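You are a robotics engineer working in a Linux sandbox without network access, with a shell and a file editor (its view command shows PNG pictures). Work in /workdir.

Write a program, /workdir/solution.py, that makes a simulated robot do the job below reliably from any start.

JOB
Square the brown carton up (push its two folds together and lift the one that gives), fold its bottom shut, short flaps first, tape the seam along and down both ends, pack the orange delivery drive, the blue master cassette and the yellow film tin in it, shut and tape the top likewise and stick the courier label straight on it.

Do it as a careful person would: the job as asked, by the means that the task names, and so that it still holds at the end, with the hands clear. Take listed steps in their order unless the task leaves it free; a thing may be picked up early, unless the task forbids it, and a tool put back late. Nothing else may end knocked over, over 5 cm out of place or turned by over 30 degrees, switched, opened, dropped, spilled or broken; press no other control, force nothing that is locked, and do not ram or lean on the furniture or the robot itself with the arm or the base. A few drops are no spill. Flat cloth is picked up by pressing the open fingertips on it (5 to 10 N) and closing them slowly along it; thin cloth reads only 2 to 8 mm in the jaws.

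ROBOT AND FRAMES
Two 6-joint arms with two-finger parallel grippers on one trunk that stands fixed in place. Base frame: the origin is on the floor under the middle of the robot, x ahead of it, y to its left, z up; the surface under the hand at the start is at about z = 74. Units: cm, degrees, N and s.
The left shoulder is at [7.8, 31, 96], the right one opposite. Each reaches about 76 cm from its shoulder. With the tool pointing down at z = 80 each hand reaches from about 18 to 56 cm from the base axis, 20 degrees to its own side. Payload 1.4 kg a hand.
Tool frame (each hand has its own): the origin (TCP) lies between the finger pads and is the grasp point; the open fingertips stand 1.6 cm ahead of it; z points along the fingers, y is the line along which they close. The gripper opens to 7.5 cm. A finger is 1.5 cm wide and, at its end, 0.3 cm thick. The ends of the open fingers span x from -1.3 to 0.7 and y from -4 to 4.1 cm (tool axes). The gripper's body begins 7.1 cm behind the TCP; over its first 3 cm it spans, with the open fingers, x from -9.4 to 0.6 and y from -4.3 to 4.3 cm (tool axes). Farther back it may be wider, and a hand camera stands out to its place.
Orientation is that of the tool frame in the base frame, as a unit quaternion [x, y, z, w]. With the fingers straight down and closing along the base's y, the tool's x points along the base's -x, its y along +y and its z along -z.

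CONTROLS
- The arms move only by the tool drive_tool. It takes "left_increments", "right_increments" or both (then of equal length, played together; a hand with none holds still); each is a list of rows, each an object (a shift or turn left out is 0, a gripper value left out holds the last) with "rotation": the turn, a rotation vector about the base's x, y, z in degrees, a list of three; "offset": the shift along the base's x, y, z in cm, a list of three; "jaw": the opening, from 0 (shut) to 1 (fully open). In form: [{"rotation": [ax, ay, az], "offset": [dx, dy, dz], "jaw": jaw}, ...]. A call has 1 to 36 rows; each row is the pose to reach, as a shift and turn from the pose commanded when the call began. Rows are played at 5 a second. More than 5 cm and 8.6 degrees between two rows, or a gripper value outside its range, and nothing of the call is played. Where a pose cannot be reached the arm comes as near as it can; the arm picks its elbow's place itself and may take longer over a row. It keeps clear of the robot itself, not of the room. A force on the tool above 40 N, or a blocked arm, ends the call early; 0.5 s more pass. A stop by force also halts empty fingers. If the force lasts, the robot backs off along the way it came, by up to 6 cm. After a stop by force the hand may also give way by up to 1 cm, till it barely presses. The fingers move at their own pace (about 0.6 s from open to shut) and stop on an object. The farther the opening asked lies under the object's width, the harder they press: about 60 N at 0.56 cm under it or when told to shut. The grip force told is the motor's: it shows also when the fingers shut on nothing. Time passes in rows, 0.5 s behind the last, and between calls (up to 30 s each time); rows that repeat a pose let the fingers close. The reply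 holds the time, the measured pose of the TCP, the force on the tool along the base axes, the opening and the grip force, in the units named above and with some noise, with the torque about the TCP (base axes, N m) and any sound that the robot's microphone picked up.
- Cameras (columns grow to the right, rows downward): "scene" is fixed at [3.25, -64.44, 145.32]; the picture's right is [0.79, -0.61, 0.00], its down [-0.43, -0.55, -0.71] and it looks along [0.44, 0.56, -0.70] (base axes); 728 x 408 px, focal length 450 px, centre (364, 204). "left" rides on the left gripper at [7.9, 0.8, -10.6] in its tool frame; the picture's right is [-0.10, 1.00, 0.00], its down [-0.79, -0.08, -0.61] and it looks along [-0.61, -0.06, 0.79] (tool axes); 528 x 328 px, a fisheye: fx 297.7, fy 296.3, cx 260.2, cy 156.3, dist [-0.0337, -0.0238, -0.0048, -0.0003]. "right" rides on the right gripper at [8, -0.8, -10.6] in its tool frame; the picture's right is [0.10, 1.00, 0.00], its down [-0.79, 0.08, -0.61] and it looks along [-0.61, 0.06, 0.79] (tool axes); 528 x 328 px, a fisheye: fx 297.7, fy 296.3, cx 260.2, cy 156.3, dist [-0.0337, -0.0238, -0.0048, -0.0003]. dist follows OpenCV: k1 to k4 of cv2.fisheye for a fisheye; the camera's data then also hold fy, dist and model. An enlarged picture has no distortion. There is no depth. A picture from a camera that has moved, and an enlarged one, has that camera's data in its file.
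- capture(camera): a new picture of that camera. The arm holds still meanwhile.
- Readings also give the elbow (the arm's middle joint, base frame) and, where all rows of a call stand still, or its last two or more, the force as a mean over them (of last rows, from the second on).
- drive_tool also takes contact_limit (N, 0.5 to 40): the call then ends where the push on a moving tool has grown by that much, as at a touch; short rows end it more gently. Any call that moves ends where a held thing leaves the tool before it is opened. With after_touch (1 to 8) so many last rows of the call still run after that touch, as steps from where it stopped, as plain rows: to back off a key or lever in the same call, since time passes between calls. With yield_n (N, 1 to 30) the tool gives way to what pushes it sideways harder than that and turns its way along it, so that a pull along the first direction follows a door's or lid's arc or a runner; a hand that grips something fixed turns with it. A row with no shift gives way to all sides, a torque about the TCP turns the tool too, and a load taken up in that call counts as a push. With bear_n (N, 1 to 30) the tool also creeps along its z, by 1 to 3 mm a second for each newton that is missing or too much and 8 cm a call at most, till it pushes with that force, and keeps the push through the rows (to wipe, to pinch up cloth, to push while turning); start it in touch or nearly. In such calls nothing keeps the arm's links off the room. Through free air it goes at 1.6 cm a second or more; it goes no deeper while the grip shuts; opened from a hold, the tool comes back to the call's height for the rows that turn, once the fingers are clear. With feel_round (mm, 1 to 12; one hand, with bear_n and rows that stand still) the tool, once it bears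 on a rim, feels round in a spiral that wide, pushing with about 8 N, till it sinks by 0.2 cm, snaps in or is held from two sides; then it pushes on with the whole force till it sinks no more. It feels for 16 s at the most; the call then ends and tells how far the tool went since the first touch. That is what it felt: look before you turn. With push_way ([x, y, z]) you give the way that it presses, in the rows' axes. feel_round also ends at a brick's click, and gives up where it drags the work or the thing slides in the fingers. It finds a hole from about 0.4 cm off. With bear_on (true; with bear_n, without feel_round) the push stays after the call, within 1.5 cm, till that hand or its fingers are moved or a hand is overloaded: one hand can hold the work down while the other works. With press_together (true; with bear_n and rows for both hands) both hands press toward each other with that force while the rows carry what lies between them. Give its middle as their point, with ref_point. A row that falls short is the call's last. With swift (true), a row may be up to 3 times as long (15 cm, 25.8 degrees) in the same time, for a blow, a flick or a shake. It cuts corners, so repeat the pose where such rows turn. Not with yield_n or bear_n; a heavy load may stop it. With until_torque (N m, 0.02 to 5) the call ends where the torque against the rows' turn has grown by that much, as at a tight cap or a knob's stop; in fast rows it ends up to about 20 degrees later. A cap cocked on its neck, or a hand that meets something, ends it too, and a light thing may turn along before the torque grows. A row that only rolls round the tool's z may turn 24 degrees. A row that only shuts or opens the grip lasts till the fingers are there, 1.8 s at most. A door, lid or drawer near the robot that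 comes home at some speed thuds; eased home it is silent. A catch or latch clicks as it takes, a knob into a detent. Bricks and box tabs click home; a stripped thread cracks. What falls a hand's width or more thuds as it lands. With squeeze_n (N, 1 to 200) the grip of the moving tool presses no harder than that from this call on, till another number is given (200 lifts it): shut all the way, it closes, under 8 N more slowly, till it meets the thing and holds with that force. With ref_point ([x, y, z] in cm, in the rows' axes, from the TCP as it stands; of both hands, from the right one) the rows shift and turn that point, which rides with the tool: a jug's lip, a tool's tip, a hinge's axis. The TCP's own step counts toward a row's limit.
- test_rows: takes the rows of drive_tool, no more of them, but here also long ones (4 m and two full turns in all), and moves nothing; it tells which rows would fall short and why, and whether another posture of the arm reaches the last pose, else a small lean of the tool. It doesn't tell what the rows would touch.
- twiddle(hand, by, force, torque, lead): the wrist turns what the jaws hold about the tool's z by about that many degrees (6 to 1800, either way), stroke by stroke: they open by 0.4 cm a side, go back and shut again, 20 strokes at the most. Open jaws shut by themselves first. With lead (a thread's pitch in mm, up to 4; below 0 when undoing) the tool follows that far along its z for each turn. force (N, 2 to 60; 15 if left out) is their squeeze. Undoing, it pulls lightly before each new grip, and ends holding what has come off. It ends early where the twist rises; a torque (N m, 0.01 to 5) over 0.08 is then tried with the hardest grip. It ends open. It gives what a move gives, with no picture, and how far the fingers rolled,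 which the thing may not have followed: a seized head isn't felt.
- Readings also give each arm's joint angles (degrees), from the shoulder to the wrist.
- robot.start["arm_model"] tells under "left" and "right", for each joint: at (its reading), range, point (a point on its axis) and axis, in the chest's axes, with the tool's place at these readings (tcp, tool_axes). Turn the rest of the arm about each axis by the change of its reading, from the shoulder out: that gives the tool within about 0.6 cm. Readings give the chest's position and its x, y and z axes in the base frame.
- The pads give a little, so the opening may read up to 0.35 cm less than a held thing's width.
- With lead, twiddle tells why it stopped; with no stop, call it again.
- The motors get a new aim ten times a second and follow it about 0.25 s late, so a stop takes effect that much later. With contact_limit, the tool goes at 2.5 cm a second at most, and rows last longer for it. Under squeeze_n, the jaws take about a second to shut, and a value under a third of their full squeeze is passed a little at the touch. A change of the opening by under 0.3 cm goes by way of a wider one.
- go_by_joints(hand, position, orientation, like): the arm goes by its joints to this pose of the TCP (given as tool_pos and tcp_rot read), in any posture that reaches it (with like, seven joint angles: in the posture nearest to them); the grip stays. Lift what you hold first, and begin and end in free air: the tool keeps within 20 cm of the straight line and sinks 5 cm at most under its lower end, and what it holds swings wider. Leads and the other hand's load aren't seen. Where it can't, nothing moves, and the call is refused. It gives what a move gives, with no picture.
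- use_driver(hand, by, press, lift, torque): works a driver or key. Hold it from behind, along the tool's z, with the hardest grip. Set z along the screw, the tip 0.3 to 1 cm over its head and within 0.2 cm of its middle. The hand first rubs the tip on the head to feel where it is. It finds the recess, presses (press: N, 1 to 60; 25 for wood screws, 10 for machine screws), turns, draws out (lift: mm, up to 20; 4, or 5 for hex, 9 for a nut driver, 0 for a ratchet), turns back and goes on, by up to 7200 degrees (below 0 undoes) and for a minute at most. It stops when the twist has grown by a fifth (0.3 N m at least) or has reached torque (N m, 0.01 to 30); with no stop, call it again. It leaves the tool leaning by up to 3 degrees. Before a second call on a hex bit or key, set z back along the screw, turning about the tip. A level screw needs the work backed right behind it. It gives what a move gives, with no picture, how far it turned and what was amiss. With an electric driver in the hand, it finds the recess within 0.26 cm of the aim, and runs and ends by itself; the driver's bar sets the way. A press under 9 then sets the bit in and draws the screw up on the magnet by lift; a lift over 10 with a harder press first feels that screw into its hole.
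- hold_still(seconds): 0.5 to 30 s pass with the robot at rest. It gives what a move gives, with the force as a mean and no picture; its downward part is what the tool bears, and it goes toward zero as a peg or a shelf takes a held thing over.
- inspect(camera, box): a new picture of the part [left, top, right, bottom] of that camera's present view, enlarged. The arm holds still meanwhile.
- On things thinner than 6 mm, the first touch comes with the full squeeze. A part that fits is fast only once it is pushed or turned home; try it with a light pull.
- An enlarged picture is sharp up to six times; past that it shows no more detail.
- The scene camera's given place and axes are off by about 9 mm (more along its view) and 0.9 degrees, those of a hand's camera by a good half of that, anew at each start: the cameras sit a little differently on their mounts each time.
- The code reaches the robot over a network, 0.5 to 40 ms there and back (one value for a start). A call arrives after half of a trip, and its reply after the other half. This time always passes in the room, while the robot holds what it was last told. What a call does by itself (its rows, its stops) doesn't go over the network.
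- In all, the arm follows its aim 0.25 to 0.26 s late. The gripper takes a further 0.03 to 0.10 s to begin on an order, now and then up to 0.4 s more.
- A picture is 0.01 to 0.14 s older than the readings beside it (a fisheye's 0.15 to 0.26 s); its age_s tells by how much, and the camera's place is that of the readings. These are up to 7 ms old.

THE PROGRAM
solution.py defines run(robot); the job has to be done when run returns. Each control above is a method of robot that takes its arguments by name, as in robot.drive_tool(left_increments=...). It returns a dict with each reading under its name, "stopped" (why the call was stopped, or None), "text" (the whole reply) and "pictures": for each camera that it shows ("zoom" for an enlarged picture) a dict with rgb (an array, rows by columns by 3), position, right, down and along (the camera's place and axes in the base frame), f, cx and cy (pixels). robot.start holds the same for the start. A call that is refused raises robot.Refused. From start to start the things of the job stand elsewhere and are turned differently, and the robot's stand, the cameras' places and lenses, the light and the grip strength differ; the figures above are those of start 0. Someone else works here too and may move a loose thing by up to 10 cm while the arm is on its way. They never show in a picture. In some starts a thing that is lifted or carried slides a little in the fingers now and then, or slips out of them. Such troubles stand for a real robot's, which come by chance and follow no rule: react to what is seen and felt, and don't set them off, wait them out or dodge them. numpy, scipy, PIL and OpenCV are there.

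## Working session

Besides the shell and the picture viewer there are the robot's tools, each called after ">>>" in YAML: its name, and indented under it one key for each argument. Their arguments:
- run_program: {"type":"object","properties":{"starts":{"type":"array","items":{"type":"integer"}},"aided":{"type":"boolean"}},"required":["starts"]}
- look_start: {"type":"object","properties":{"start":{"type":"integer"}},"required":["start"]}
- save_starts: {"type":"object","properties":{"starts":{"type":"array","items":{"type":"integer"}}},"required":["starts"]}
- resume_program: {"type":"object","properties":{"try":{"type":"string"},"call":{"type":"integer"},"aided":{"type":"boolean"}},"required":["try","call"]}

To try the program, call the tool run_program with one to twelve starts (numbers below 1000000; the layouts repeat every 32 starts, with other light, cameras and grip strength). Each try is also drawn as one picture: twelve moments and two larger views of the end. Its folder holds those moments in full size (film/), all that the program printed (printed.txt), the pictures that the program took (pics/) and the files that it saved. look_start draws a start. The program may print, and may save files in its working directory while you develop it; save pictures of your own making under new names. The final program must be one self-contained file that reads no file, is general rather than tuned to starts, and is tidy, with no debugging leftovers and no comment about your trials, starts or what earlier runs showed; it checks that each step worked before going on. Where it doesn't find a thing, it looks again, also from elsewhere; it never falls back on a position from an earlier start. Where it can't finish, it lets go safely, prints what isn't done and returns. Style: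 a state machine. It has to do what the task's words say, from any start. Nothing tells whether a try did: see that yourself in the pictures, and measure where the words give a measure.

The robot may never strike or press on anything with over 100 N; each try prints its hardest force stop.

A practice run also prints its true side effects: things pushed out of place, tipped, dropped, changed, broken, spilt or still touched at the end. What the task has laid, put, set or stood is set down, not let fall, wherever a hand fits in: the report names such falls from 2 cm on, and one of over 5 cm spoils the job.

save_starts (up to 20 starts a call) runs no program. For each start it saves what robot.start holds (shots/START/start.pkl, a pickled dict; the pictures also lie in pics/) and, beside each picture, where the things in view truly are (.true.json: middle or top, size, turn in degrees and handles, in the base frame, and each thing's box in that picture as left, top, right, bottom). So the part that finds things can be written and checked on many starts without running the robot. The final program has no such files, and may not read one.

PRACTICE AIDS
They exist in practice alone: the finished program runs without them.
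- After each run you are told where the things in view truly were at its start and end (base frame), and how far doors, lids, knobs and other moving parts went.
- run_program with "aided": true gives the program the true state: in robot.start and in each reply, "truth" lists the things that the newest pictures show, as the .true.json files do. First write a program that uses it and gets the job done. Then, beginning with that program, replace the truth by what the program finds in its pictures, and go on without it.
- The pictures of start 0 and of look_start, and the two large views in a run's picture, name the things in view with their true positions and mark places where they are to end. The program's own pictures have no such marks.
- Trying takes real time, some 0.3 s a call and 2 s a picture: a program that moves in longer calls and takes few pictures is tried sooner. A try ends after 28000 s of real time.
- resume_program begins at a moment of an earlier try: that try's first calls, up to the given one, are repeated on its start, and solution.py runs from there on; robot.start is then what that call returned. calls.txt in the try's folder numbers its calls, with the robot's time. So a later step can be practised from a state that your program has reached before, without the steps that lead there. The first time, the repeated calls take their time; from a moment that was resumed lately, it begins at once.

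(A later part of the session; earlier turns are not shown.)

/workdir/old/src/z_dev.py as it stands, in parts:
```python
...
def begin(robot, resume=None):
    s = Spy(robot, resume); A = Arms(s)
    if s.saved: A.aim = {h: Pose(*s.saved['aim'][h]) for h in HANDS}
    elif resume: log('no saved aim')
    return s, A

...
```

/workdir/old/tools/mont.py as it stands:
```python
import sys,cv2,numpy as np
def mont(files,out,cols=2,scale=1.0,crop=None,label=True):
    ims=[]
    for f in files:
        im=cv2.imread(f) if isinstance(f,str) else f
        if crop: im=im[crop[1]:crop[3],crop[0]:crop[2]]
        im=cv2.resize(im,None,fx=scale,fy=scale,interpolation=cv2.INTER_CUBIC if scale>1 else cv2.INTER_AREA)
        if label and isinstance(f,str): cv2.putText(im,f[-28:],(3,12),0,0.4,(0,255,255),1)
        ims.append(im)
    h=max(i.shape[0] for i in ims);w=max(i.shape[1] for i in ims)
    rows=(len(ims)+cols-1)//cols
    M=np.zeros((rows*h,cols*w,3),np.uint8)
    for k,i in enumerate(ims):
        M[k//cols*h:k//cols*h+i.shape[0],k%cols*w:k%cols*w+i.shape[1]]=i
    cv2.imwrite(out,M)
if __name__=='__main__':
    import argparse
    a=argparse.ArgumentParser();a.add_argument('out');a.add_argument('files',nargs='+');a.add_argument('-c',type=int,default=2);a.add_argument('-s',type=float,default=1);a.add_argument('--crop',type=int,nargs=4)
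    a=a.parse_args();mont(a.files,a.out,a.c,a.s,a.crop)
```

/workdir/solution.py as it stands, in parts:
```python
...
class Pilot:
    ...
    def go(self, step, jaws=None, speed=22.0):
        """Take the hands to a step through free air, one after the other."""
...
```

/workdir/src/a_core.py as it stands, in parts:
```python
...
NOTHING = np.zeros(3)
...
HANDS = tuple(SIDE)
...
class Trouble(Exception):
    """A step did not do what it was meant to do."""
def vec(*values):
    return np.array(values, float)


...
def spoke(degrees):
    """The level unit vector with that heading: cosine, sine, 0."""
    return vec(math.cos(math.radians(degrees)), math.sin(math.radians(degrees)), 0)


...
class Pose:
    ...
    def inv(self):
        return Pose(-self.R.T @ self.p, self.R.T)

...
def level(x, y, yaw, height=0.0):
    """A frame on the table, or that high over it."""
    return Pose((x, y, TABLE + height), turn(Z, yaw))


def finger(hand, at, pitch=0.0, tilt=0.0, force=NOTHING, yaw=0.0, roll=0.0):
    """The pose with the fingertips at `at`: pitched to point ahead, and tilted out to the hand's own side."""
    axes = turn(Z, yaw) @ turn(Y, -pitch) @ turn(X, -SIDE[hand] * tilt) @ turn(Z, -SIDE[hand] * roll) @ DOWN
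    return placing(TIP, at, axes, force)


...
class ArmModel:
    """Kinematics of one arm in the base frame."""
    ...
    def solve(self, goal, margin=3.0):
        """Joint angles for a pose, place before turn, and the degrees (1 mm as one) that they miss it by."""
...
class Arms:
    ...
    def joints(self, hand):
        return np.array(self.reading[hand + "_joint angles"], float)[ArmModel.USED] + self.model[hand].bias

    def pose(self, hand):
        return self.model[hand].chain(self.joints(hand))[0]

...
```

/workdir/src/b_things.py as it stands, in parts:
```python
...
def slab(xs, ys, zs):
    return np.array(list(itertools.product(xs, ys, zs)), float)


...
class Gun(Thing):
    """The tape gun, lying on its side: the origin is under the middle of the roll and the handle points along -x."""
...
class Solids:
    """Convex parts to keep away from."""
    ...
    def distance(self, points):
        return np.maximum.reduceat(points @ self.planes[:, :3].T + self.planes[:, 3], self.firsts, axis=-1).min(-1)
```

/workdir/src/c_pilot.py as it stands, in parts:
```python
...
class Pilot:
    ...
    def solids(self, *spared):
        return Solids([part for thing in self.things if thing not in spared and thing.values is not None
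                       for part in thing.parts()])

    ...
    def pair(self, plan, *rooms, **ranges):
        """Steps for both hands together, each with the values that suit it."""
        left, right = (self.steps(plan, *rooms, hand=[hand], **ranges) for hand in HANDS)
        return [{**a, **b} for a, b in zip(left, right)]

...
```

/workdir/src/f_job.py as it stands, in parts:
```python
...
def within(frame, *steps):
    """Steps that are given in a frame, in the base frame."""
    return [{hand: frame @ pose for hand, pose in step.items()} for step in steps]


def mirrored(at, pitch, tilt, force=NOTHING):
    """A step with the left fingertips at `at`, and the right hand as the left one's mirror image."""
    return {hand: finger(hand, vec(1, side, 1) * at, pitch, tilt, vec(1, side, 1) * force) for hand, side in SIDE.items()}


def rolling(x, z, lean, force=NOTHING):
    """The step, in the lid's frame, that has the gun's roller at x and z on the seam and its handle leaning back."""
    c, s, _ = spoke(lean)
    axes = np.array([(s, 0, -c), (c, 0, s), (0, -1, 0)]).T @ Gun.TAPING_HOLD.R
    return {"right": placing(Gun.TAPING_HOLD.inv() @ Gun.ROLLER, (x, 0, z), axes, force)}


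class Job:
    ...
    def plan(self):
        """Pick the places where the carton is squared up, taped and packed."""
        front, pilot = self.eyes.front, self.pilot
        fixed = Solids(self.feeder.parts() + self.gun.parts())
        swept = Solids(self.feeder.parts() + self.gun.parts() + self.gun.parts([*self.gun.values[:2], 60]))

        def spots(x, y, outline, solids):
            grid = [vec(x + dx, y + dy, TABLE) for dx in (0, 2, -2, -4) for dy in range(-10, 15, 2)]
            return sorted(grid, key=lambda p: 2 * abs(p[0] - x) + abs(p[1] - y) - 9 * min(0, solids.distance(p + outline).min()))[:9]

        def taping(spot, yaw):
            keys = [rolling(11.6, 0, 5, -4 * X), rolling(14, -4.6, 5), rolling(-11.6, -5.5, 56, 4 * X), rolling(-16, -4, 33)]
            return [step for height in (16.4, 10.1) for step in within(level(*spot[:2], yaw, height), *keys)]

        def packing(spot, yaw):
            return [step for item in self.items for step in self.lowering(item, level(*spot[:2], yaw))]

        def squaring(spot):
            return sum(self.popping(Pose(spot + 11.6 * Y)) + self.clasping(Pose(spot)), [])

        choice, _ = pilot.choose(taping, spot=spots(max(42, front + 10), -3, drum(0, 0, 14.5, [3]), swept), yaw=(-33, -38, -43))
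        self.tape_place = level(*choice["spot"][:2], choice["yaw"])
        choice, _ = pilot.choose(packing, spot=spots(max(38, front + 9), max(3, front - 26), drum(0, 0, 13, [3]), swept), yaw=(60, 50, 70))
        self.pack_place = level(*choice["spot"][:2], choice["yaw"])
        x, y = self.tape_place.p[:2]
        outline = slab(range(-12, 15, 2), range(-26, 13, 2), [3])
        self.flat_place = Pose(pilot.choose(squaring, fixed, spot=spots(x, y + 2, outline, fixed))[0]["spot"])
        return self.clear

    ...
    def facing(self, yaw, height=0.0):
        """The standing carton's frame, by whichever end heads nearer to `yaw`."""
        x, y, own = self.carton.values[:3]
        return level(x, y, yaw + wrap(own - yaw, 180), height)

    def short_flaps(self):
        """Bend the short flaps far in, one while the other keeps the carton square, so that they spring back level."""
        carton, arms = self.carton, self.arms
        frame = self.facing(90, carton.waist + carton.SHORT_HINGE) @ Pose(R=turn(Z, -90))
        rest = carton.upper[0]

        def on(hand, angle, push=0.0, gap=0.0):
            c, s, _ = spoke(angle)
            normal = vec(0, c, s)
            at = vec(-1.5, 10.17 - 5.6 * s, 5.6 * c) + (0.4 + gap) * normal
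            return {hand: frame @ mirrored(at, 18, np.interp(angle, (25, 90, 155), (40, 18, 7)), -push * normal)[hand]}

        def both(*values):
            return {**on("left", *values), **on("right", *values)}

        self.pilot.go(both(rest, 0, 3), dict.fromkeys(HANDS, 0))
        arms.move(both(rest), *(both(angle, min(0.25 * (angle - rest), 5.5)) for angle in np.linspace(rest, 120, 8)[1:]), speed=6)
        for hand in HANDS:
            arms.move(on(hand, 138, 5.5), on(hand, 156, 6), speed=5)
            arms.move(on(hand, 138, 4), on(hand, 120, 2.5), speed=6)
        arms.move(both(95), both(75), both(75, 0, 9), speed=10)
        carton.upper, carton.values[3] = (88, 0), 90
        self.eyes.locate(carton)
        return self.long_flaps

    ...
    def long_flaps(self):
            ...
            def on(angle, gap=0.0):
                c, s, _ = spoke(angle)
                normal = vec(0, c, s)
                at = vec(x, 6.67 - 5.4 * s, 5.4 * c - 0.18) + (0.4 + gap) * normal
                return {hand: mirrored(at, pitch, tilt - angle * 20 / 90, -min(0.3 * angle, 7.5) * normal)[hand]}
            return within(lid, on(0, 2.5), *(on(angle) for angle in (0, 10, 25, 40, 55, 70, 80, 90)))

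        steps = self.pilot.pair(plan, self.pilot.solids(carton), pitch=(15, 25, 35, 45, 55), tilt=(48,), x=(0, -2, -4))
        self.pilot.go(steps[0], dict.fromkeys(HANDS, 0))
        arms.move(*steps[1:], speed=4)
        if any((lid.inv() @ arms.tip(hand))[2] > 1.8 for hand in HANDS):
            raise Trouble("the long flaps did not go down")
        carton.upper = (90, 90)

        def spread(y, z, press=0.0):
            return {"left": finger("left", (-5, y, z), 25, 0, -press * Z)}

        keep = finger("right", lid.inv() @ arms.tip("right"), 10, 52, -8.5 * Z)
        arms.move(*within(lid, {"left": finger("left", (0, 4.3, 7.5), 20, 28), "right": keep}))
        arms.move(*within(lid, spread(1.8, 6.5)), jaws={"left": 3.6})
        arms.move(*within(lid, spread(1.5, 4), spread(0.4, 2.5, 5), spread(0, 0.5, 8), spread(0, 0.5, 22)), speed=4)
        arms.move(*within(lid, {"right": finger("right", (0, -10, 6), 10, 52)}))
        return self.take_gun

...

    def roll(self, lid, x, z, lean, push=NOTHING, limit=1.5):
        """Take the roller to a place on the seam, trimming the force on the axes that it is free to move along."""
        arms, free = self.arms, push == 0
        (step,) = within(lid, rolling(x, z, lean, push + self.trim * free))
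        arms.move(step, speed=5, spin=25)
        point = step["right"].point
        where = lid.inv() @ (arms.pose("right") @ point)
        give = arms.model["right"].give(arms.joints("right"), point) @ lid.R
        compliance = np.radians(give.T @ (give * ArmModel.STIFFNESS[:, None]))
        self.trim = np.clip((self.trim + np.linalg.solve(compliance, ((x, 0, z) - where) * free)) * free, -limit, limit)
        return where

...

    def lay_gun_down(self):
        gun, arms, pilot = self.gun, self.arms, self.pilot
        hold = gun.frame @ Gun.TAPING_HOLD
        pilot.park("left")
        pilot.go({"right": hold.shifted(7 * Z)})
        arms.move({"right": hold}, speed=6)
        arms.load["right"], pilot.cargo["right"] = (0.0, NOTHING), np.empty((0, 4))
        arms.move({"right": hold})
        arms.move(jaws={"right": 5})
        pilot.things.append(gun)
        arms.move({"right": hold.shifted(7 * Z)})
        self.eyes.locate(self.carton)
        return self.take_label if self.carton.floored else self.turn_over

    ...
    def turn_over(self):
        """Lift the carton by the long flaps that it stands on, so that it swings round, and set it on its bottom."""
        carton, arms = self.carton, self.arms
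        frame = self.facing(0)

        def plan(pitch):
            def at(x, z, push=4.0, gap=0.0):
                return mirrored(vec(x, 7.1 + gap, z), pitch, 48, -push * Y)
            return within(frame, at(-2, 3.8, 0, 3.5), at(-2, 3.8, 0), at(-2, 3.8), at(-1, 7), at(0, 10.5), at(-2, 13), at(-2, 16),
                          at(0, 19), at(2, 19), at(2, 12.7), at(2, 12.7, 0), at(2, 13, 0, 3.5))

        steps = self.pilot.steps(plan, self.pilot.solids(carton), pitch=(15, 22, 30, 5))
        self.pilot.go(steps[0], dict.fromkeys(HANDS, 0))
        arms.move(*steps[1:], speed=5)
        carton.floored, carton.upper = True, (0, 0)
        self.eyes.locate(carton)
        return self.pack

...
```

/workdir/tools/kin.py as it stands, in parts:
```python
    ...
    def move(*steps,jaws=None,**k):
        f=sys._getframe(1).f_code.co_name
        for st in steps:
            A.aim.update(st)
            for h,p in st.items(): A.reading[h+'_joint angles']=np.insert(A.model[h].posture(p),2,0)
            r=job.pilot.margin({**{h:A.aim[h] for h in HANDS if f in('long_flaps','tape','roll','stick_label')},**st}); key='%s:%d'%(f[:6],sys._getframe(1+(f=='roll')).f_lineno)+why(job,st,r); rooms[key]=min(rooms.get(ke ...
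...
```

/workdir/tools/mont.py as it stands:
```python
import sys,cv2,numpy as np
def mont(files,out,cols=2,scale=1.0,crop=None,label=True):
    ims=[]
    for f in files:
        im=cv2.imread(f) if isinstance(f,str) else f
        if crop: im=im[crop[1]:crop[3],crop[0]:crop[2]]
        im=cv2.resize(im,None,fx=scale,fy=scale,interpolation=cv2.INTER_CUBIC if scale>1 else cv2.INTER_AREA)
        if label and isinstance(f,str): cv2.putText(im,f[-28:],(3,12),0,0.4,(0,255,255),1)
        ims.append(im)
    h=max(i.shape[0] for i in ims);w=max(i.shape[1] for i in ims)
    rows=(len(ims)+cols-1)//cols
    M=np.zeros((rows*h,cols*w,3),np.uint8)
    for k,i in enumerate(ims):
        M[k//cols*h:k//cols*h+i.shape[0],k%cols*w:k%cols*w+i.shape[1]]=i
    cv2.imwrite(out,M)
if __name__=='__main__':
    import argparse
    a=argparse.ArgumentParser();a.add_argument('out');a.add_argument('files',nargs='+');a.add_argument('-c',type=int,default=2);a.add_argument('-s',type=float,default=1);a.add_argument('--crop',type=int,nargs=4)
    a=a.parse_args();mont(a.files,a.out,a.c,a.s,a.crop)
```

```bash
cd /workdir && python3 - <<'E'
p='src/f_job.py'; s=open(p).read()
# short flaps
a=s.index("        def on(hand, angle, push=0.0, gap=0.0):"); b=s.index("        carton.upper, carton.values[3] = (88, 0), 90")
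s=s[:a]+'''        def plan(hand, pitch):
            def on(angle, push=0.0, gap=0.0):
                c, s, _ = spoke(angle)
                normal = vec(0, c, s)
                at = vec(-1.5, 10.17 - 5.6 * s, 5.6 * c) + (0.4 + gap) * normal
                return {hand: mirrored(at, pitch, np.interp(angle, (25, 90, 155), (40, 18, 7)), -push * normal)[hand]}

            fold = [on(angle, min(0.25 * (angle - rest), 5.5)) for angle in np.linspace(rest, 120, 8)]
            bend, wait = [on(138, 5.5), on(156, 6), on(156, 6), on(138, 4), on(120, 2.5)], [on(120, 4)] * 5
            return within(frame, on(rest, 0, 3), *fold, *(bend + wait if hand == "left" else wait + bend), on(95), on(75), on(75, 0, 9))

        steps = self.pilot.pair(plan, self.pilot.solids(carton), pitch=(18, 24, 30, 36))
        self.pilot.go(steps[0], dict.fromkeys(HANDS, 0))
        for phase in (steps[1:11], steps[11:16], steps[16:]):
            arms.move(*phase, speed=6)
'''+s[b:]
s=s.replace('finger("left", (0, 4.3, 7.5), 20, 28)','finger("left", (-2, 4.3, 7.5), 35, 20)')
# turn over
a=s.index("        frame = self.facing(0)\n\n        def plan(pitch):"); b=s.index("        self.pilot.go(steps[0], dict.fromkeys(HANDS, 0))\n        arms.move(*steps[1:], speed=5)\n        carton.floored")
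s=s[:a]+'''        begin, others = self.facing(0), self.pilot.solids(carton)
        swept = slab(range(0, 19, 2), (-8, 0, 8), [5])
        frame = max((level(*begin.p[:2], yaw) for yaw in (0, -10, -20, -30)), key=lambda f: min(others.distance(f @ swept).min(), 0))

        def plan(hand, pitch, tilt):
            def at(x, z, push=4.0, gap=0.0):
                return {hand: mirrored(vec(x, 7.1 + gap, z), pitch, tilt, -push * Y)[hand]}

            return (within(begin, at(-2, 3.8, 0, 3), at(-2, 3.8, 0), at(-2, 3.8)) +
                    within(frame, at(-2, 3.8), at(-1, 7), at(0, 10.5), at(-2, 13), at(-2, 16), at(0, 19), at(2, 19), at(2, 12.7),
                           at(2, 12.7, 0), at(2, 13, 0, 3.5)))

        steps = self.pilot.pair(plan, others, pitch=(15, 25, 35, 45, 55), tilt=(60, 55, 50))
'''+s[b:]
# taping
a=s.index("    def roll(self"); b=s.index("    def lay_gun_down")
s=s[:a]+'''    def roll(self, lid, x, z, lean, push=NOTHING, slack=0.7):
        """Take the roller to a place on the seam, trimming the force on the axes that it is free to move along."""
        arms, free = self.arms, push == 0
        limit = vec(3.0, 1.0 if push.any() else 2.0, 3.0)
        for _ in range(4):
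            (step,) = within(lid, rolling(x, z, lean, push + self.trim * free))
            arms.move(step, speed=5, spin=25)
            point = step["right"].point
            miss = ((x, 0, z) - lid.inv() @ (arms.pose("right") @ point)) * free
            give = arms.model["right"].give(arms.joints("right"), point) @ lid.R
            compliance = np.radians(give.T @ (give * ArmModel.STIFFNESS[:, None]))
            self.trim = np.clip((self.trim + np.linalg.solve(compliance, miss)) * free, -limit, limit)
            if np.abs(miss[::2] if push.any() else miss).max() < slack:
                break
        if np.abs(miss[::2]).max() > slack + 1.5:
            raise Trouble("the tape gun is held up")

    def tape(self):
        """Roll tape up the far end, along the seam and down the near end, and tip the gun to cut it."""
        carton, arms, pilot = self.carton, self.arms, self.pilot
        lid, end = self.facing(0, carton.lid), 11.6
        self.trim = NOTHING
        pilot.go(within(lid, rolling(end + 2.9, -4.6, 5))[0])
        self.roll(lid, end + 1.9, -4.6, 5, slack=0.35)
        for z, push in ((-4.6, 1), (-4.6, 3.5), (-3.2, 3.5), (-1.8, 3.5), (-0.4, 3.5), (0.2, 1.2)):
            self.roll(lid, end, z, 5, -push * X)
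        self.roll(lid, end - 1.0, 1.9, 7)
        self.roll(lid, 9.3, 1.9, 7, slack=0.5)
        self.roll(lid, 9.3, 1.4, 8, -3 * Z)
        for x in (9, 7, 5):
            self.roll(lid, x, 1.4, 10, -7 * Z)

        def aside(yaw, pitch):
            return within(lid, {"left": finger("left", (0, 17, 7), pitch, 0, yaw=yaw)})

        arms.move(*within(lid, *({"left": finger("left", at, 25)} for at in ((-5, 0, 0.5), (-5.5, 2, 6)))), speed=8)
        arms.move(*pilot.steps(aside, pilot.solids(), yaw=(-30, -15, 0), pitch=(35, 45)))
        for x, lean in ((3, 14), (1, 18), (-1, 23), (-3, 28), (-5, 34), (-7, 42), (-9, 50)):
            self.roll(lid, x, 1.6, lean, -6.5 * Z)
        ahead = [rolling(-9, 1.3, 48), rolling(-end, -1, 56), rolling(-end, -5, 30)]

        def steady(x, yaw, pitch, roll):
            return within(lid, *({"left": finger("left", (x, y, z), pitch, 0, -press * Z, yaw, roll), **step}
                                 for step in [{}] + ahead for y, z, press in ((4, 5, 0), (2, 0.4, 0), (2, 0.4, 18))))

        guns = [step["right"] @ Gun.TAPING_HOLD.inv() for step in within(lid, *ahead)]
        steadying = pilot.steps(steady, Solids([gun @ part for gun in guns for part in self.gun.own_parts]),
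                                x=(1, 3, -1, 5), yaw=(-40, -25, -10, -55), pitch=(35, 45), roll=(0, 30, 60))[:3]
        arms.move(*steadying, speed=10, jaws={"left": 0})
        self.roll(lid, -10, 1.8, 54, -Z, 1.5)
        self.roll(lid, -end - 1.4, 1.3, 56, slack=1.0)
        for z in (-1.0, -2.5):
            self.trim = NOTHING
            self.roll(lid, -end - 1.6, -1.0, 56, slack=0.5 if z > -2 else 3.0)
            self.roll(lid, -end - 1.4, z, 56, slack=0.5)
            for push in (2, 4):
                self.roll(lid, -end - 0.5, z, 56, push * X, 2.0)
        for z in (-3.5, -4.5, -5.5):
            self.roll(lid, -end - 0.5, z, 56, 4 * X, 2.0)
        for lean in (48, 42, 37, 32):
            self.roll(lid, -end - 0.5, -5.4, lean, 3 * X, 3.0)
            if "snap" in arms.heard[-1]:
                break
        arms.move(*within(lid, rolling(-end - 4.5, -4, 35)), speed=6)
        arms.move(*steadying[::-1], speed=10)
        return self.lay_gun_down

'''+s[b:]
open(p,'w').write(s)
E
sed -i 's/if np.abs(miss\[::2\]).max() > slack + 1.5:/if np.abs(miss[::2]).max() > slack + 1.5:/' src/f_job.py
python3 tools/kin.py 0 1 2 3 4 5 6 7 8 9 10 11 8,40 2>&1 | tail -14
```

```text
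0 fr21 flat 40,-3/0 tape 42,-3/-33 pack 38,7/50: short_:287apart 0.2 tape.steady -8.4 tape:442apart -0.3 roll:454apart -0.4
1 fr22 flat 40,-3/0 tape 42,-3/-33 pack 38,7/50: short_:287apart 0.2 tape.steady -8.4 tape:442apart -0.3 roll:454apart -0.4
2 fr21 flat 40,-9/0 tape 42,-3/-33 pack 38,7/50: short_:287apart 0.2 tape.steady -8.4 tape:442apart -0.3 roll:454apart -0.5
3 fr27 flat 42,1/0 tape 42,-3/-33 pack 38,7/50: plan.squaring 0.1 short_:287apart 0.2 tape.steady -8.4 tape:442apart -0.3 roll:454apart -0.4
4 fr34 flat 44,-1/0 tape 44,-3/-33 pack 43,12/60: tape.steady -8.4 tape:442apart -0.3 roll:454apart -0.4 pack -0.5
5 fr28 flat 42,3/0 tape 42,-3/-33 pack 38,7/50: short_:287apart 0.2 tape.steady -8.4 tape:442apart -0.3 roll:454apart -0.4
6 fr28 flat 42,1/0 tape 42,-3/-33 pack 38,7/50: short_:287apart 0.2 tape.steady -8.4 tape:442apart -0.3 roll:454apart -0.4
7 fr26 flat 40,-1/0 tape 42,-3/-33 pack 38,7/50: short_:287apart 0.2 tape.steady -8.4 tape:442apart -0.3 roll:454apart -0.4
8 fr38 flat 48,-5/0 tape 48,-3/-38 pack 47,16/70: plan.packing -0.3 tape.steady -8.4 tape:442apart -0.8 roll:443apart -0.1 roll:454apart -0.4 tape:457apart 0.0 tape:458apart -0.5 pack -2.5 pack:535LJ4 -0.3
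9 fr30 flat 42,1/0 tape 42,-3/-33 pack 39,10/60: short_:287apart 0.2 tape.steady -8.4 tape:442apart -0.3 roll:454apart -0.4
10 fr27 flat 40,-7/0 tape 42,-7/-33 pack 38,7/50: tape.steady -8.4 tape:442apart -0.3 roll:454apart -0.5
11 fr29 flat 42,-1/0 tape 42,-3/-33 pack 38,7/50: short_:287apart 0.2 tape.steady -8.4 tape:442apart -0.3 roll:454apart -0.4 take_label -0.4 take_l:556LJ6 -0.4
8,40 fr40 flat 50,-5/0 tape 50,-3/-43 pack 49,16/70: plan.packing -1.0 long_flaps -3.7 long_f:338LJ3 -3.7 tape.steady -8.4 tape:442apart -5.2 roll:443apart -4.9 roll:444apart -3.1 roll:447apart -1.8 roll:448apart -1.9 roll:450apart -2.3 roll:452apart -0.4 roll:454apart -3.0 tape:457apart -4.9 tape:458apart -5.3 turn_over -3.7 turn_o:494LJ3 -3.7 pack -2.5 pack:525LJ4 0.1 pack:535LJ4 -1.0
```

```bash
cd /workdir && cat src/d_camera.py; cat tools/lib.py | head -60 | cut -c1-200
```

```text
# ---------------------------------------------------------------- pictures

def ramp(values, low, high):
    """0 at `low`, rising evenly to 1 at `high`."""
    return np.clip((values - low) / (high - low), 0.0, 1.0)


# Hue is the direction of (log R/G, log G/B) in degrees and strength is its length: (hue from, hue to, least strength).
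COLOURS = {"card": (33, 69, 0.27), "red": (-10, 27, 0.45), "orange": (38, 66, 0.55), "yellow": (75, 100, 0.4),
           "blue": (-150, -95, 0.17), "gun": (-10, 70, 0.5)}


class View:
    """A picture with its camera. `doubt` is how far the camera may be off, in cm and degrees."""

    def __init__(self, rgb, pose, focal, centre, doubt, dist=None, seen=None, grey=None):
        self.rgb, self.pose, self.focal, self.centre, self.doubt, self.dist = rgb, pose, focal, centre, doubt, dist
        self.seen = np.ones(rgb.shape[:2], np.uint8) if seen is None else seen
        self.smooth = cv2.GaussianBlur(rgb.astype(np.float32), (0, 0), 0.9)
        chroma = -np.diff(np.log(self.smooth + 4), axis=-1)
        if grey is None:
            pale = chroma[(np.abs(chroma).max(-1) < 0.25) & (self.smooth.min(-1) > 70) & (self.smooth.max(-1) < 250)]
            grey = np.median(pale[np.argsort(pale.sum(1))[:len(pale) * 2 // 3]], 0) if len(pale) > 99 else np.zeros(2)
        self.grey = grey
        red, green = np.moveaxis(chroma - grey, -1, 0).astype(np.float32)
        self.hue, self.strength = np.degrees(np.arctan2(green, red)), np.hypot(red, green)

    @classmethod
    def of(cls, picture, doubt):
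        axes = np.array([picture["right"], picture["down"], picture["along"]], float).T
        return cls(np.ascontiguousarray(picture["rgb"]),
                   Pose(picture["position"], Rotation.from_matrix(axes).as_matrix()),
                   vec(picture["f"], picture.get("fy", picture["f"])), vec(picture["cx"], picture["cy"]) - 0.5, doubt,
                   np.array(picture["dist"], float) if picture.get("model") == "fisheye" else None)

    def _bent(self, angle):
        return angle * np.polyval([*self.dist[::-1], 1.0], angle ** 2)

    def project(self, points, pose=None):
        """Pixels of base-frame points."""
        local = (pose or self.pose).inv() @ points
        if self.dist is None:
            return local[..., :2] / np.maximum(local[..., 2:], 1.0) * self.focal + self.centre
        radius = np.maximum(np.linalg.norm(local[..., :2], axis=-1, keepdims=True), 1e-9)
        angle = np.minimum(np.arctan2(radius, local[..., 2:]), 1.35)
        return local[..., :2] / radius * self._bent(angle) * self.focal + self.centre

    def rays(self, pixels):
        flat = (np.asarray(pixels, float) - self.centre) / self.focal
        if self.dist is not None:
            radius = np.maximum(np.linalg.norm(flat, axis=-1, keepdims=True), 1e-9)
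            angles = np.linspace(0, 1.35, 300)
            flat = flat / radius * np.tan(np.interp(radius, self._bent(angles), angles))
        return np.concatenate([flat, np.ones_like(flat[..., :1])], -1) @ self.pose.R.T

    def on_level(self, pixels, height):
        """Where the pixels' rays meet a level plane."""
        rays = self.rays(pixels)
        return self.pose.p + rays * (height - self.pose.p[2]) / np.minimum(rays[..., 2:], -1e-3)

    def sample(self, points, image=None):
        """An image's values at a grid of base-frame points; 0 outside it."""
        pixels = self.project(points).astype(np.float32)
        return cv2.remap(self.rgb if image is None else image, pixels, None, cv2.INTER_LINEAR)

    def facing(self, point, radius, half=200):
        """The picture as a straight lens aimed at `point` would show it, `radius` cm to all sides."""
        along = unit(point - self.pose.p)
        right = unit(np.cross(self.pose.R[:, 1], along))
        axes = np.array([right, np.cross(along, right), along]).T
        steps = np.arange(-half, half + 1) * radius / half
        grid = point + np.stack(np.meshgrid(steps, steps), -1) @ axes[:, :2].T
        focal = np.linalg.norm(point - self.pose.p) * half / radius
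        seen = cv2.erode(self.sample(grid, self.seen), np.ones((5, 5), np.uint8))
        return View(self.sample(grid), Pose(self.pose.p, axes), vec(focal, focal), vec(half, half), self.doubt,
                    seen=seen, grey=self.grey)

    def colour(self, name):
        """For each pixel, from -1 (not that colour) to 1 (that colour); 0 where it is hidden."""
        low, high, least = COLOURS[name]
        share = np.minimum(ramp(self.hue, low - 4, low + 4), ramp(self.hue, high + 4, high - 4))
        return (2 * np.minimum(share, ramp(self.strength, 0.7 * least, 1.3 * least)) - 1) * self.seen


def silhouette(view, parts, pose=None):
    """The mask that convex parts cover, and the edges of their outlines as pairs of corner numbers."""
    mask, edges, first = np.zeros(view.seen.shape, np.uint8), [], 0
    for part in parts:
        pixels = view.project(part, pose).astype(np.float32)
        hull = cv2.convexHull(pixels, returnPoints=False).ravel()
        cv2.fillConvexPoly(mask, np.round(pixels[hull] * 16).astype(np.int32), 1, shift=4)
        edges.append(first + np.stack([hull, np.roll(hull, -1)], 1))
        first += len(part)
    return mask, np.vstack(edges)


class Sighting:
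    """One view's part in a fit: the camera's correction, and where the thing's outline shows in the picture."""

    SPACING, WINDOW = 5.0, 4

    def __init__(self, view, colour):
        self.view, self.colour = view, colour
        self.shift = np.zeros(6)
        self.spread = np.repeat(view.doubt, 3)

    def camera(self, shift):
        return Pose(self.view.pose.p + shift[:3], from_rotvec(shift[3:]) @ self.view.pose.R)

    def trace(self, parts, reach):
        """Look across the expected outline, `reach` pixels each way, for where the colour ends."""
        view, pose = self.view, self.camera(self.shift)
        mask, edges = silhouette(view, parts, pose)
        corners = view.project(np.vstack(parts), pose)
        along = corners[edges[:, 1]] - corners[edges[:, 0]]
        lengths = np.linalg.norm(along, axis=1) + 1e-6
        places = np.interp(np.arange(1, lengths.sum(), self.SPACING), np.r_[0, lengths.cumsum()], np.arange(len(edges) + 1))
        edge, share = places.astype(int), places[:, None] % 1
        pixels = corners[edges[edge, 0]] + share * along[edge]
        normals = along[edge, ::-1] * (1, -1) / lengths[edge, None]
        steps = np.arange(-reach - self.WINDOW - 1, reach + self.WINDOW + 2)
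        grid = (pixels[:, None] + steps[:, None] * normals[:, None]).astype(np.float32)
        covered, seen, colour, rgb = (cv2.remap(image, grid, None, cv2.INTER_LINEAR)
                                      for image in (mask, view.seen, self.colour, view.smooth))
        kernel = -np.sign(np.arange(-self.WINDOW, self.WINDOW + 1.0))[None] / (2 * self.WINDOW)
        seen = cv2.erode(seen, np.ones(kernel.shape, np.uint8))
        fall = np.maximum(cv2.filter2D(colour, -1, kernel), 0) * seen * (np.abs(steps) <= reach)
        slope = np.linalg.norm(np.gradient(rgb, axis=1), axis=-1)
        score = fall * slope * np.exp(-0.5 * (steps / reach) ** 2)
        peak = slope ** 3 * (np.abs(steps - steps[score.argmax(1), None]) <= 2) + 1e-9
        misses = peak @ steps / peak.sum(1)
        outer = (covered[:, (steps >= 2) & (steps <= 5)].max(1) == 0) & (seen[:, len(steps) // 2] > 0)
        self.ends, self.share, self.normals = edges[edge][outer], share[outer], normals[outer]
        self.targets = ((pixels * normals).sum(1) + misses)[outer]
        self.weights = ramp(fall[np.arange(len(fall)), score.argmax(1)], 0.15, 0.5)[outer]

    def misses(self, corners, shift):
        points = corners[self.ends[:, 0]] * (1 - self.share) + corners[self.ends[:, 1]] * self.share
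        return (self.view.project(points, self.camera(shift)) * self.normals).sum(1) - self.targets


def refine(sightings, shape, values, guess, spread, reaches=(14, 10, 7, 5, 4, 3)):
    """Fit a shape's values and the cameras' corrections to the outlines; returns them with the share that agrees."""
    values, size = np.array(values, float), len(values)
    spreads = np.concatenate([spread] + [sighting.spread for sighting in sightings])
    for reach in reaches:
        for sighting in sightings:
            sighting.trace(shape(values), reach)
        for _ in range(2):
            corners = [np.vstack(shape(values + step)) for step in 0.01 * np.eye(size + 1, size)]
            normal = np.diag(spreads ** -2.0)
            pull = np.concatenate([values - guess] + [sighting.shift for sighting in sightings]) / spreads ** 2
            for k, sighting in enumerate(sightings):
                misses = sighting.misses(corners[-1], sighting.shift)
                J = np.zeros((len(spreads), len(misses)))
                J[:size] = [sighting.misses(moved, sighting.shift) - misses for moved in corners[:-1]]
                J[size + 6 * k:][:6] = [sighting.misses(corners[-1], sighting.shift + step) - misses
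                                        for step in 0.01 * np.eye(6)]
                J /= 0.01
                weights = sighting.weights / (1 + (3 * misses / reach) ** 2) ** 2 / (1.5 + 0.3 * reach) ** 2
                normal += J * weights @ J.T
                pull += J * weights @ misses
            step = np.linalg.solve(normal, -pull)
            values += step[:size]
            for k, sighting in enumerate(sightings):
                sighting.shift = sighting.shift + step[size + 6 * k:][:6]
    corners = np.vstack(shape(values))
    agrees = np.concatenate([(np.abs(s.misses(corners, s.shift)) < 2.0) * s.weights for s in sightings])
    return values, agrees.sum() / max(len(agrees), 30)
import glob as _g
for _f in sorted(_g.glob('/workdir/src/*.py')): exec(compile(open(_f).read(),_f,'exec'))
import json
def load_start(n):
    d=pickle.load(open(f'/workdir/shots/{n}/start.pkl','rb')); T={}
    for c in ['scene','left','right']:
        for t in json.load(open(f'/workdir/shots/{n}/pics/000_{c}.true.json'))['things']: T[t['name'].replace('brown carton ','').replace('brown ','')]=t
    return d,T
def rundir(n): return glob.glob('/workdir/runs/%03d_start%d'%n if isinstance(n,tuple) else '/workdir/runs/%03d_*'%n)[0]
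def load_rec(n): return {r['n']:r for r in pickle.load(open(rundir(n)+'/rec.pkl','rb'))}
def load_pic(n,k,rec=None):
    r=(rec or load_rec(n))[k]; p=dict(next(iter(r['reply']['pictures'].values())))
    p['rgb']=cv2.imread(glob.glob(rundir(n)+'/my/%03d_*.png'%k)[0])[:,:,::-1].copy(); return p
def truth_of(r): return {t['name'].replace('brown carton ','').replace('brown ',''):t for t in r['reply'].get('truth',[])}
_d,_=load_start(0)
MODEL={h:ArmModel(_d['arm_model'][h],Pose(_d['chest position'])) for h in HANDS}
def ortho(V,frame,xr,yr,ppc,grid=1):
    xs=np.arange(xr[0],xr[1],1/ppc); ys=np.arange(yr[0],yr[1],1/ppc)
    g=np.stack([*np.meshgrid(xs,ys),np.zeros((len(ys),len(xs)))],-1)
    im=V.sample(frame@g)[:,:,::-1].copy(); ov=im.copy()
    if grid:
        for x in range(int(math.ceil(xr[0]/grid))*grid,int(xr[1])+1,grid):
            k=int((x-xr[0])*ppc); cv2.line(ov,(k,0),(k,9999),(0,255,0),1); cv2.putText(im,str(x),(k,10),0,.33,(255,255,0))
        for y in range(int(math.ceil(yr[0]/grid))*grid,int(yr[1])+1,grid):
            k=int((y-yr[0])*ppc); cv2.line(ov,(0,k),(9999,k),(0,255,0),1); cv2.putText(im,str(y),(0,k),0,.33,(255,255,0))
    return cv2.addWeighted(im,.8,ov,.2,0)
import sys; sys.path.insert(0,'/workdir/tools')
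from mont import mont
def tool_of(y,h): return Pose(y[h+'_tool_pos'],Rotation.from_quat(y[h+'_tcp_rot']).as_matrix())
TIP=vec(-.3,0,1.6)
def feas(h,P,seed=None,floor=74.5):
    M=MODEL[h]; q,miss=M.solve(P,4.0)
    if miss>0.5: return None,'ik'
    _,pts,_=M.chain(q)
    balls=[(P@vec(8.7,0,-11.6),2.0),(P@vec(-4.4,0,-14),3.2),(P@vec(-4.4,0,-19),3.5),(pts[3],4.5),(pts[4],4)]+[(P@vec(x,y,-8),.5) for x in(1,-10) for y in(-4.5,4.5)]
    for p,r in balls:
        if p[2]-r<floor: return None,'table'
    if body_gap(M,q)<0: return None,'body'
    return q,''

def body_gap(M,q):
    P,pts,_=M.chain(q); g=[]
    for p,r in ((P@vec(8.7,0,-11.6),4.1),(pts[3],7.3),(pts[4],7.3),(P@vec(-4.4,0,-18),5.5),(P@vec(-4.4,0,-8),6.7)):
        g.append(np.hypot(max(p[0]-14.2,0),max(p[2]-84.5,0))-r); g.append(np.linalg.norm(np.r_[(p-pts[0])[:2],max(0,p[2]-96)])-5-r)
    return min(g)

def ik(h,p,R):
    """vectorised closed form; p (...,3), R (...,3,3) -> joints (...,6), room (deg), W, J4 point"""
    M=MODEL[h]; W=p+R@vec(-4.39,0,-16.62); b=M.points[0]; d=W-b
    q1=np.arctan2(d[...,1],d[...,0]); f=np.stack([np.cos(q1),np.sin(q1),0*q1],-1); l=np.stack([-np.sin(q1),np.cos(q1),0*q1],-1)
    z=R[...,2]; dot=lambda a,b:(a*b).sum(-1)
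    q5=np.arcsin(np.clip(-dot(z,l),-1,1)); pit=np.arctan2(-z[...,2],dot(z,f)); e=f*np.cos(pit)[...,None]-Z*np.sin(pit)[...,None]
    x0=-f*np.sin(pit)[...,None]-Z*np.cos(pit)[...,None]; q6=np.arctan2(dot(np.cross(x0,R[...,0]),z),dot(x0,R[...,0]))
    J4=W-7.4*e; r=dot(J4-b,f)-2.0; hh=J4[...,2]-95.99; a,c=26.4,math.hypot(24.5,6); D=np.hypot(r,hh)
    cs=(D*D-a*a-c*c)/(2*a*c); bend=np.arccos(np.clip(cs,-1,1)); q2=np.arctan2(r,hh)-np.arctan2(c*np.sin(bend),a+c*np.cos(bend)); q3=bend+math.atan2(6,24.5)
    q=np.degrees(np.stack([q1,q2,q3,pit-q2-q3+math.pi/2,q5+math.pi/2,q6],-1))
    rooms=np.minimum(q-M.low,M.high-q); rooms[...,2]=np.minimum(rooms[...,2],(a+c-0.5-D)*5)
    return q,rooms,W,J4
def room(h,P):
    q,rooms,W,J4=ik(h,P.p,P.R); b=MODEL[h].points[0]; g=[]
```

```bash
cd /workdir && python3 - <<'E'
p='src/f_job.py'; s=open(p).read()
a=s.index('        guns = [step["right"]'); b=s.index('        arms.move(*steadying, speed=10')
s=s[:a]+'''        steadying = pilot.steps(steady, x=(1, 3, -1, 5), yaw=(-40, -25, -10, -55), pitch=(35, 45), roll=(0, 30, 60))[:3]
'''+s[b:]
s=s.replace("max(42, front + 10)","np.clip(front + 10, 42, 48)").replace("max(38, front + 9), max(3, front - 26)","np.clip(front + 9, 38, 47), max(3, front - 26)")
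open(p,'w').write(s)
E
python3 tools/kin.py 0 4 8 8,40; cat tmp/cal2.py | cut -c1-220; python3 tools/mont.py tmp/a.png shots/0/pics/000_scene.png shots/8/pics/000_scene.png shots/0/pics/000_right.png shots/8/pics/000_left.png -c 2 -s 1
```

```text
0 fr21 flat 40,-3/0 tape 42,-3/-33 pack 38,7/50: short_:287apart 0.2
4 fr34 flat 44,-1/0 tape 44,-3/-33 pack 43,12/60: pack -0.5
8 fr38 flat 48,-5/0 tape 48,-3/-38 pack 47,16/70: plan.packing -0.3 tape.steady -0.6 tape:440LJ3 -0.6 tape:440apart 0.0 tape:456LJ3 -0.6 pack -2.5 pack:533LJ4 -0.3
8,40 fr40 flat 48,-5/0 tape 48,-3/-38 pack 47,18/70: plan.packing -0.1 tape.steady -0.6 tape:440LJ3 -0.6 tape:440apart 0.0 tape:456LJ3 -0.6 pack -3.7 pack:523LJ4 0.1 pack:533LJ4 -0.1
exec(open('/workdir/tools/lib.py').read())
def fingers(w):
    secs=[(1.6,0.3,.17,-0.7),(0.9,0.5,.28,-1.4),(-2,0.6,.8,-3.2),(-5,0.65,2.05,-5.1),(-6.3,0.65,2.25,-6.1)]; out=[]
    for sg in(1,-1):
        pts=[np.array([(x1,sg*(w/2+y),z),(x0,sg*w/2,z),(x1,sg*(w/2+0.4*y),z)]) for z,x1,y,x0 in secs]
        out+=[np.vstack(pts[:3]),np.vstack(pts[2:])]
    return out
D={}; ims=[]
for st in (1,3,4):
    d,T=load_start(st); rec=load_rec((38,st)); mount={}
    for h in HANDS:
        V=View.of(d['pictures'][h],(.35,.2)); V.pose=tool_of(d,h).inv()@V.pose; V.seen[int(V.project(vec(.6,0,-5.8))[1]):]=0
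        s=Sighting(V,2*ramp(V.smooth.max(-1),120,60)-1); refine([s],lambda v:fingers(7.5),[0],vec(0),vec(1),(25,18,14,10,7,5,4,3)); mount[h]=s.camera(s.shift)
    B,th=true_box(T); S=[]; last=None
    for k,r in rec.items():
        if 'left_tool_pos' in r['reply']: last=r['reply']
        if r['name']=='capture' and r['args']['camera']!='scene':
            h=r['args']['camera']; V=View.of(load_pic((38,st),k,rec),(1.5,5)); tool=tool_of(last,h); V.pose=tool@mount[h]
            m,_=silhouette(V,[tool@p for p in fingers(7.5)]); V.seen[cv2.dilate(m,np.ones((9,9),np.uint8))>0]=0; V.seen[235:]=0
            parts=Carton(B,th).parts(); col=V.colour('card'); best=None
            s=Sighting(V,col)
            for step in (4,2,1):
                for it in range(6):
                    c=[s.shift+np.r_[0,0,0,e*step] for e in np.vstack([0*X,np.eye(3),-np.eye(3)])]
                    s.shift=max(c,key=lambda x:(silhouette(V,parts,s.camera(x))[0]*col).sum())
            sh=s.shift; P=s.camera(sh); F=V.facing(V.pose@(P.inv()@B.p),24,220); s=Sighting(F,F.colour('card')); s.shift=sh
            _,ag=refine([s],lambda v:parts,[0],vec(0),vec(1),(25,18,14,10,7,5,4,3,3))
            cn=np.vstack(parts); m0=s.misses(cn,s.shift); J=np.array([s.misses(cn,s.shift+e)-m0 for e in .01*np.eye(6)])/.01; w=s.weights/(1+m0**2)**2
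            S.append(dict(h=h,q=np.array(last[h+'_joint angles'])[ArmModel.USED],tool=tool,cam=V.pose,shift=s.shift,info=J*w@J.T/w.sum(),ag=ag,F=F,sight=s,parts=parts))
            if st==3: ims.append(draw(s,parts,'%.2f'%ag))
    D[st]=(S,{h:ArmModel(d['arm_model'][h],Pose(d['chest position'],np.array(d['chest axes']).T)) for h in HANDS},mount)
pickle.dump(D,open('tmp/cal2.pkl','wb')); mont(ims,'tmp/a.png',cols=8,scale=.5)
```

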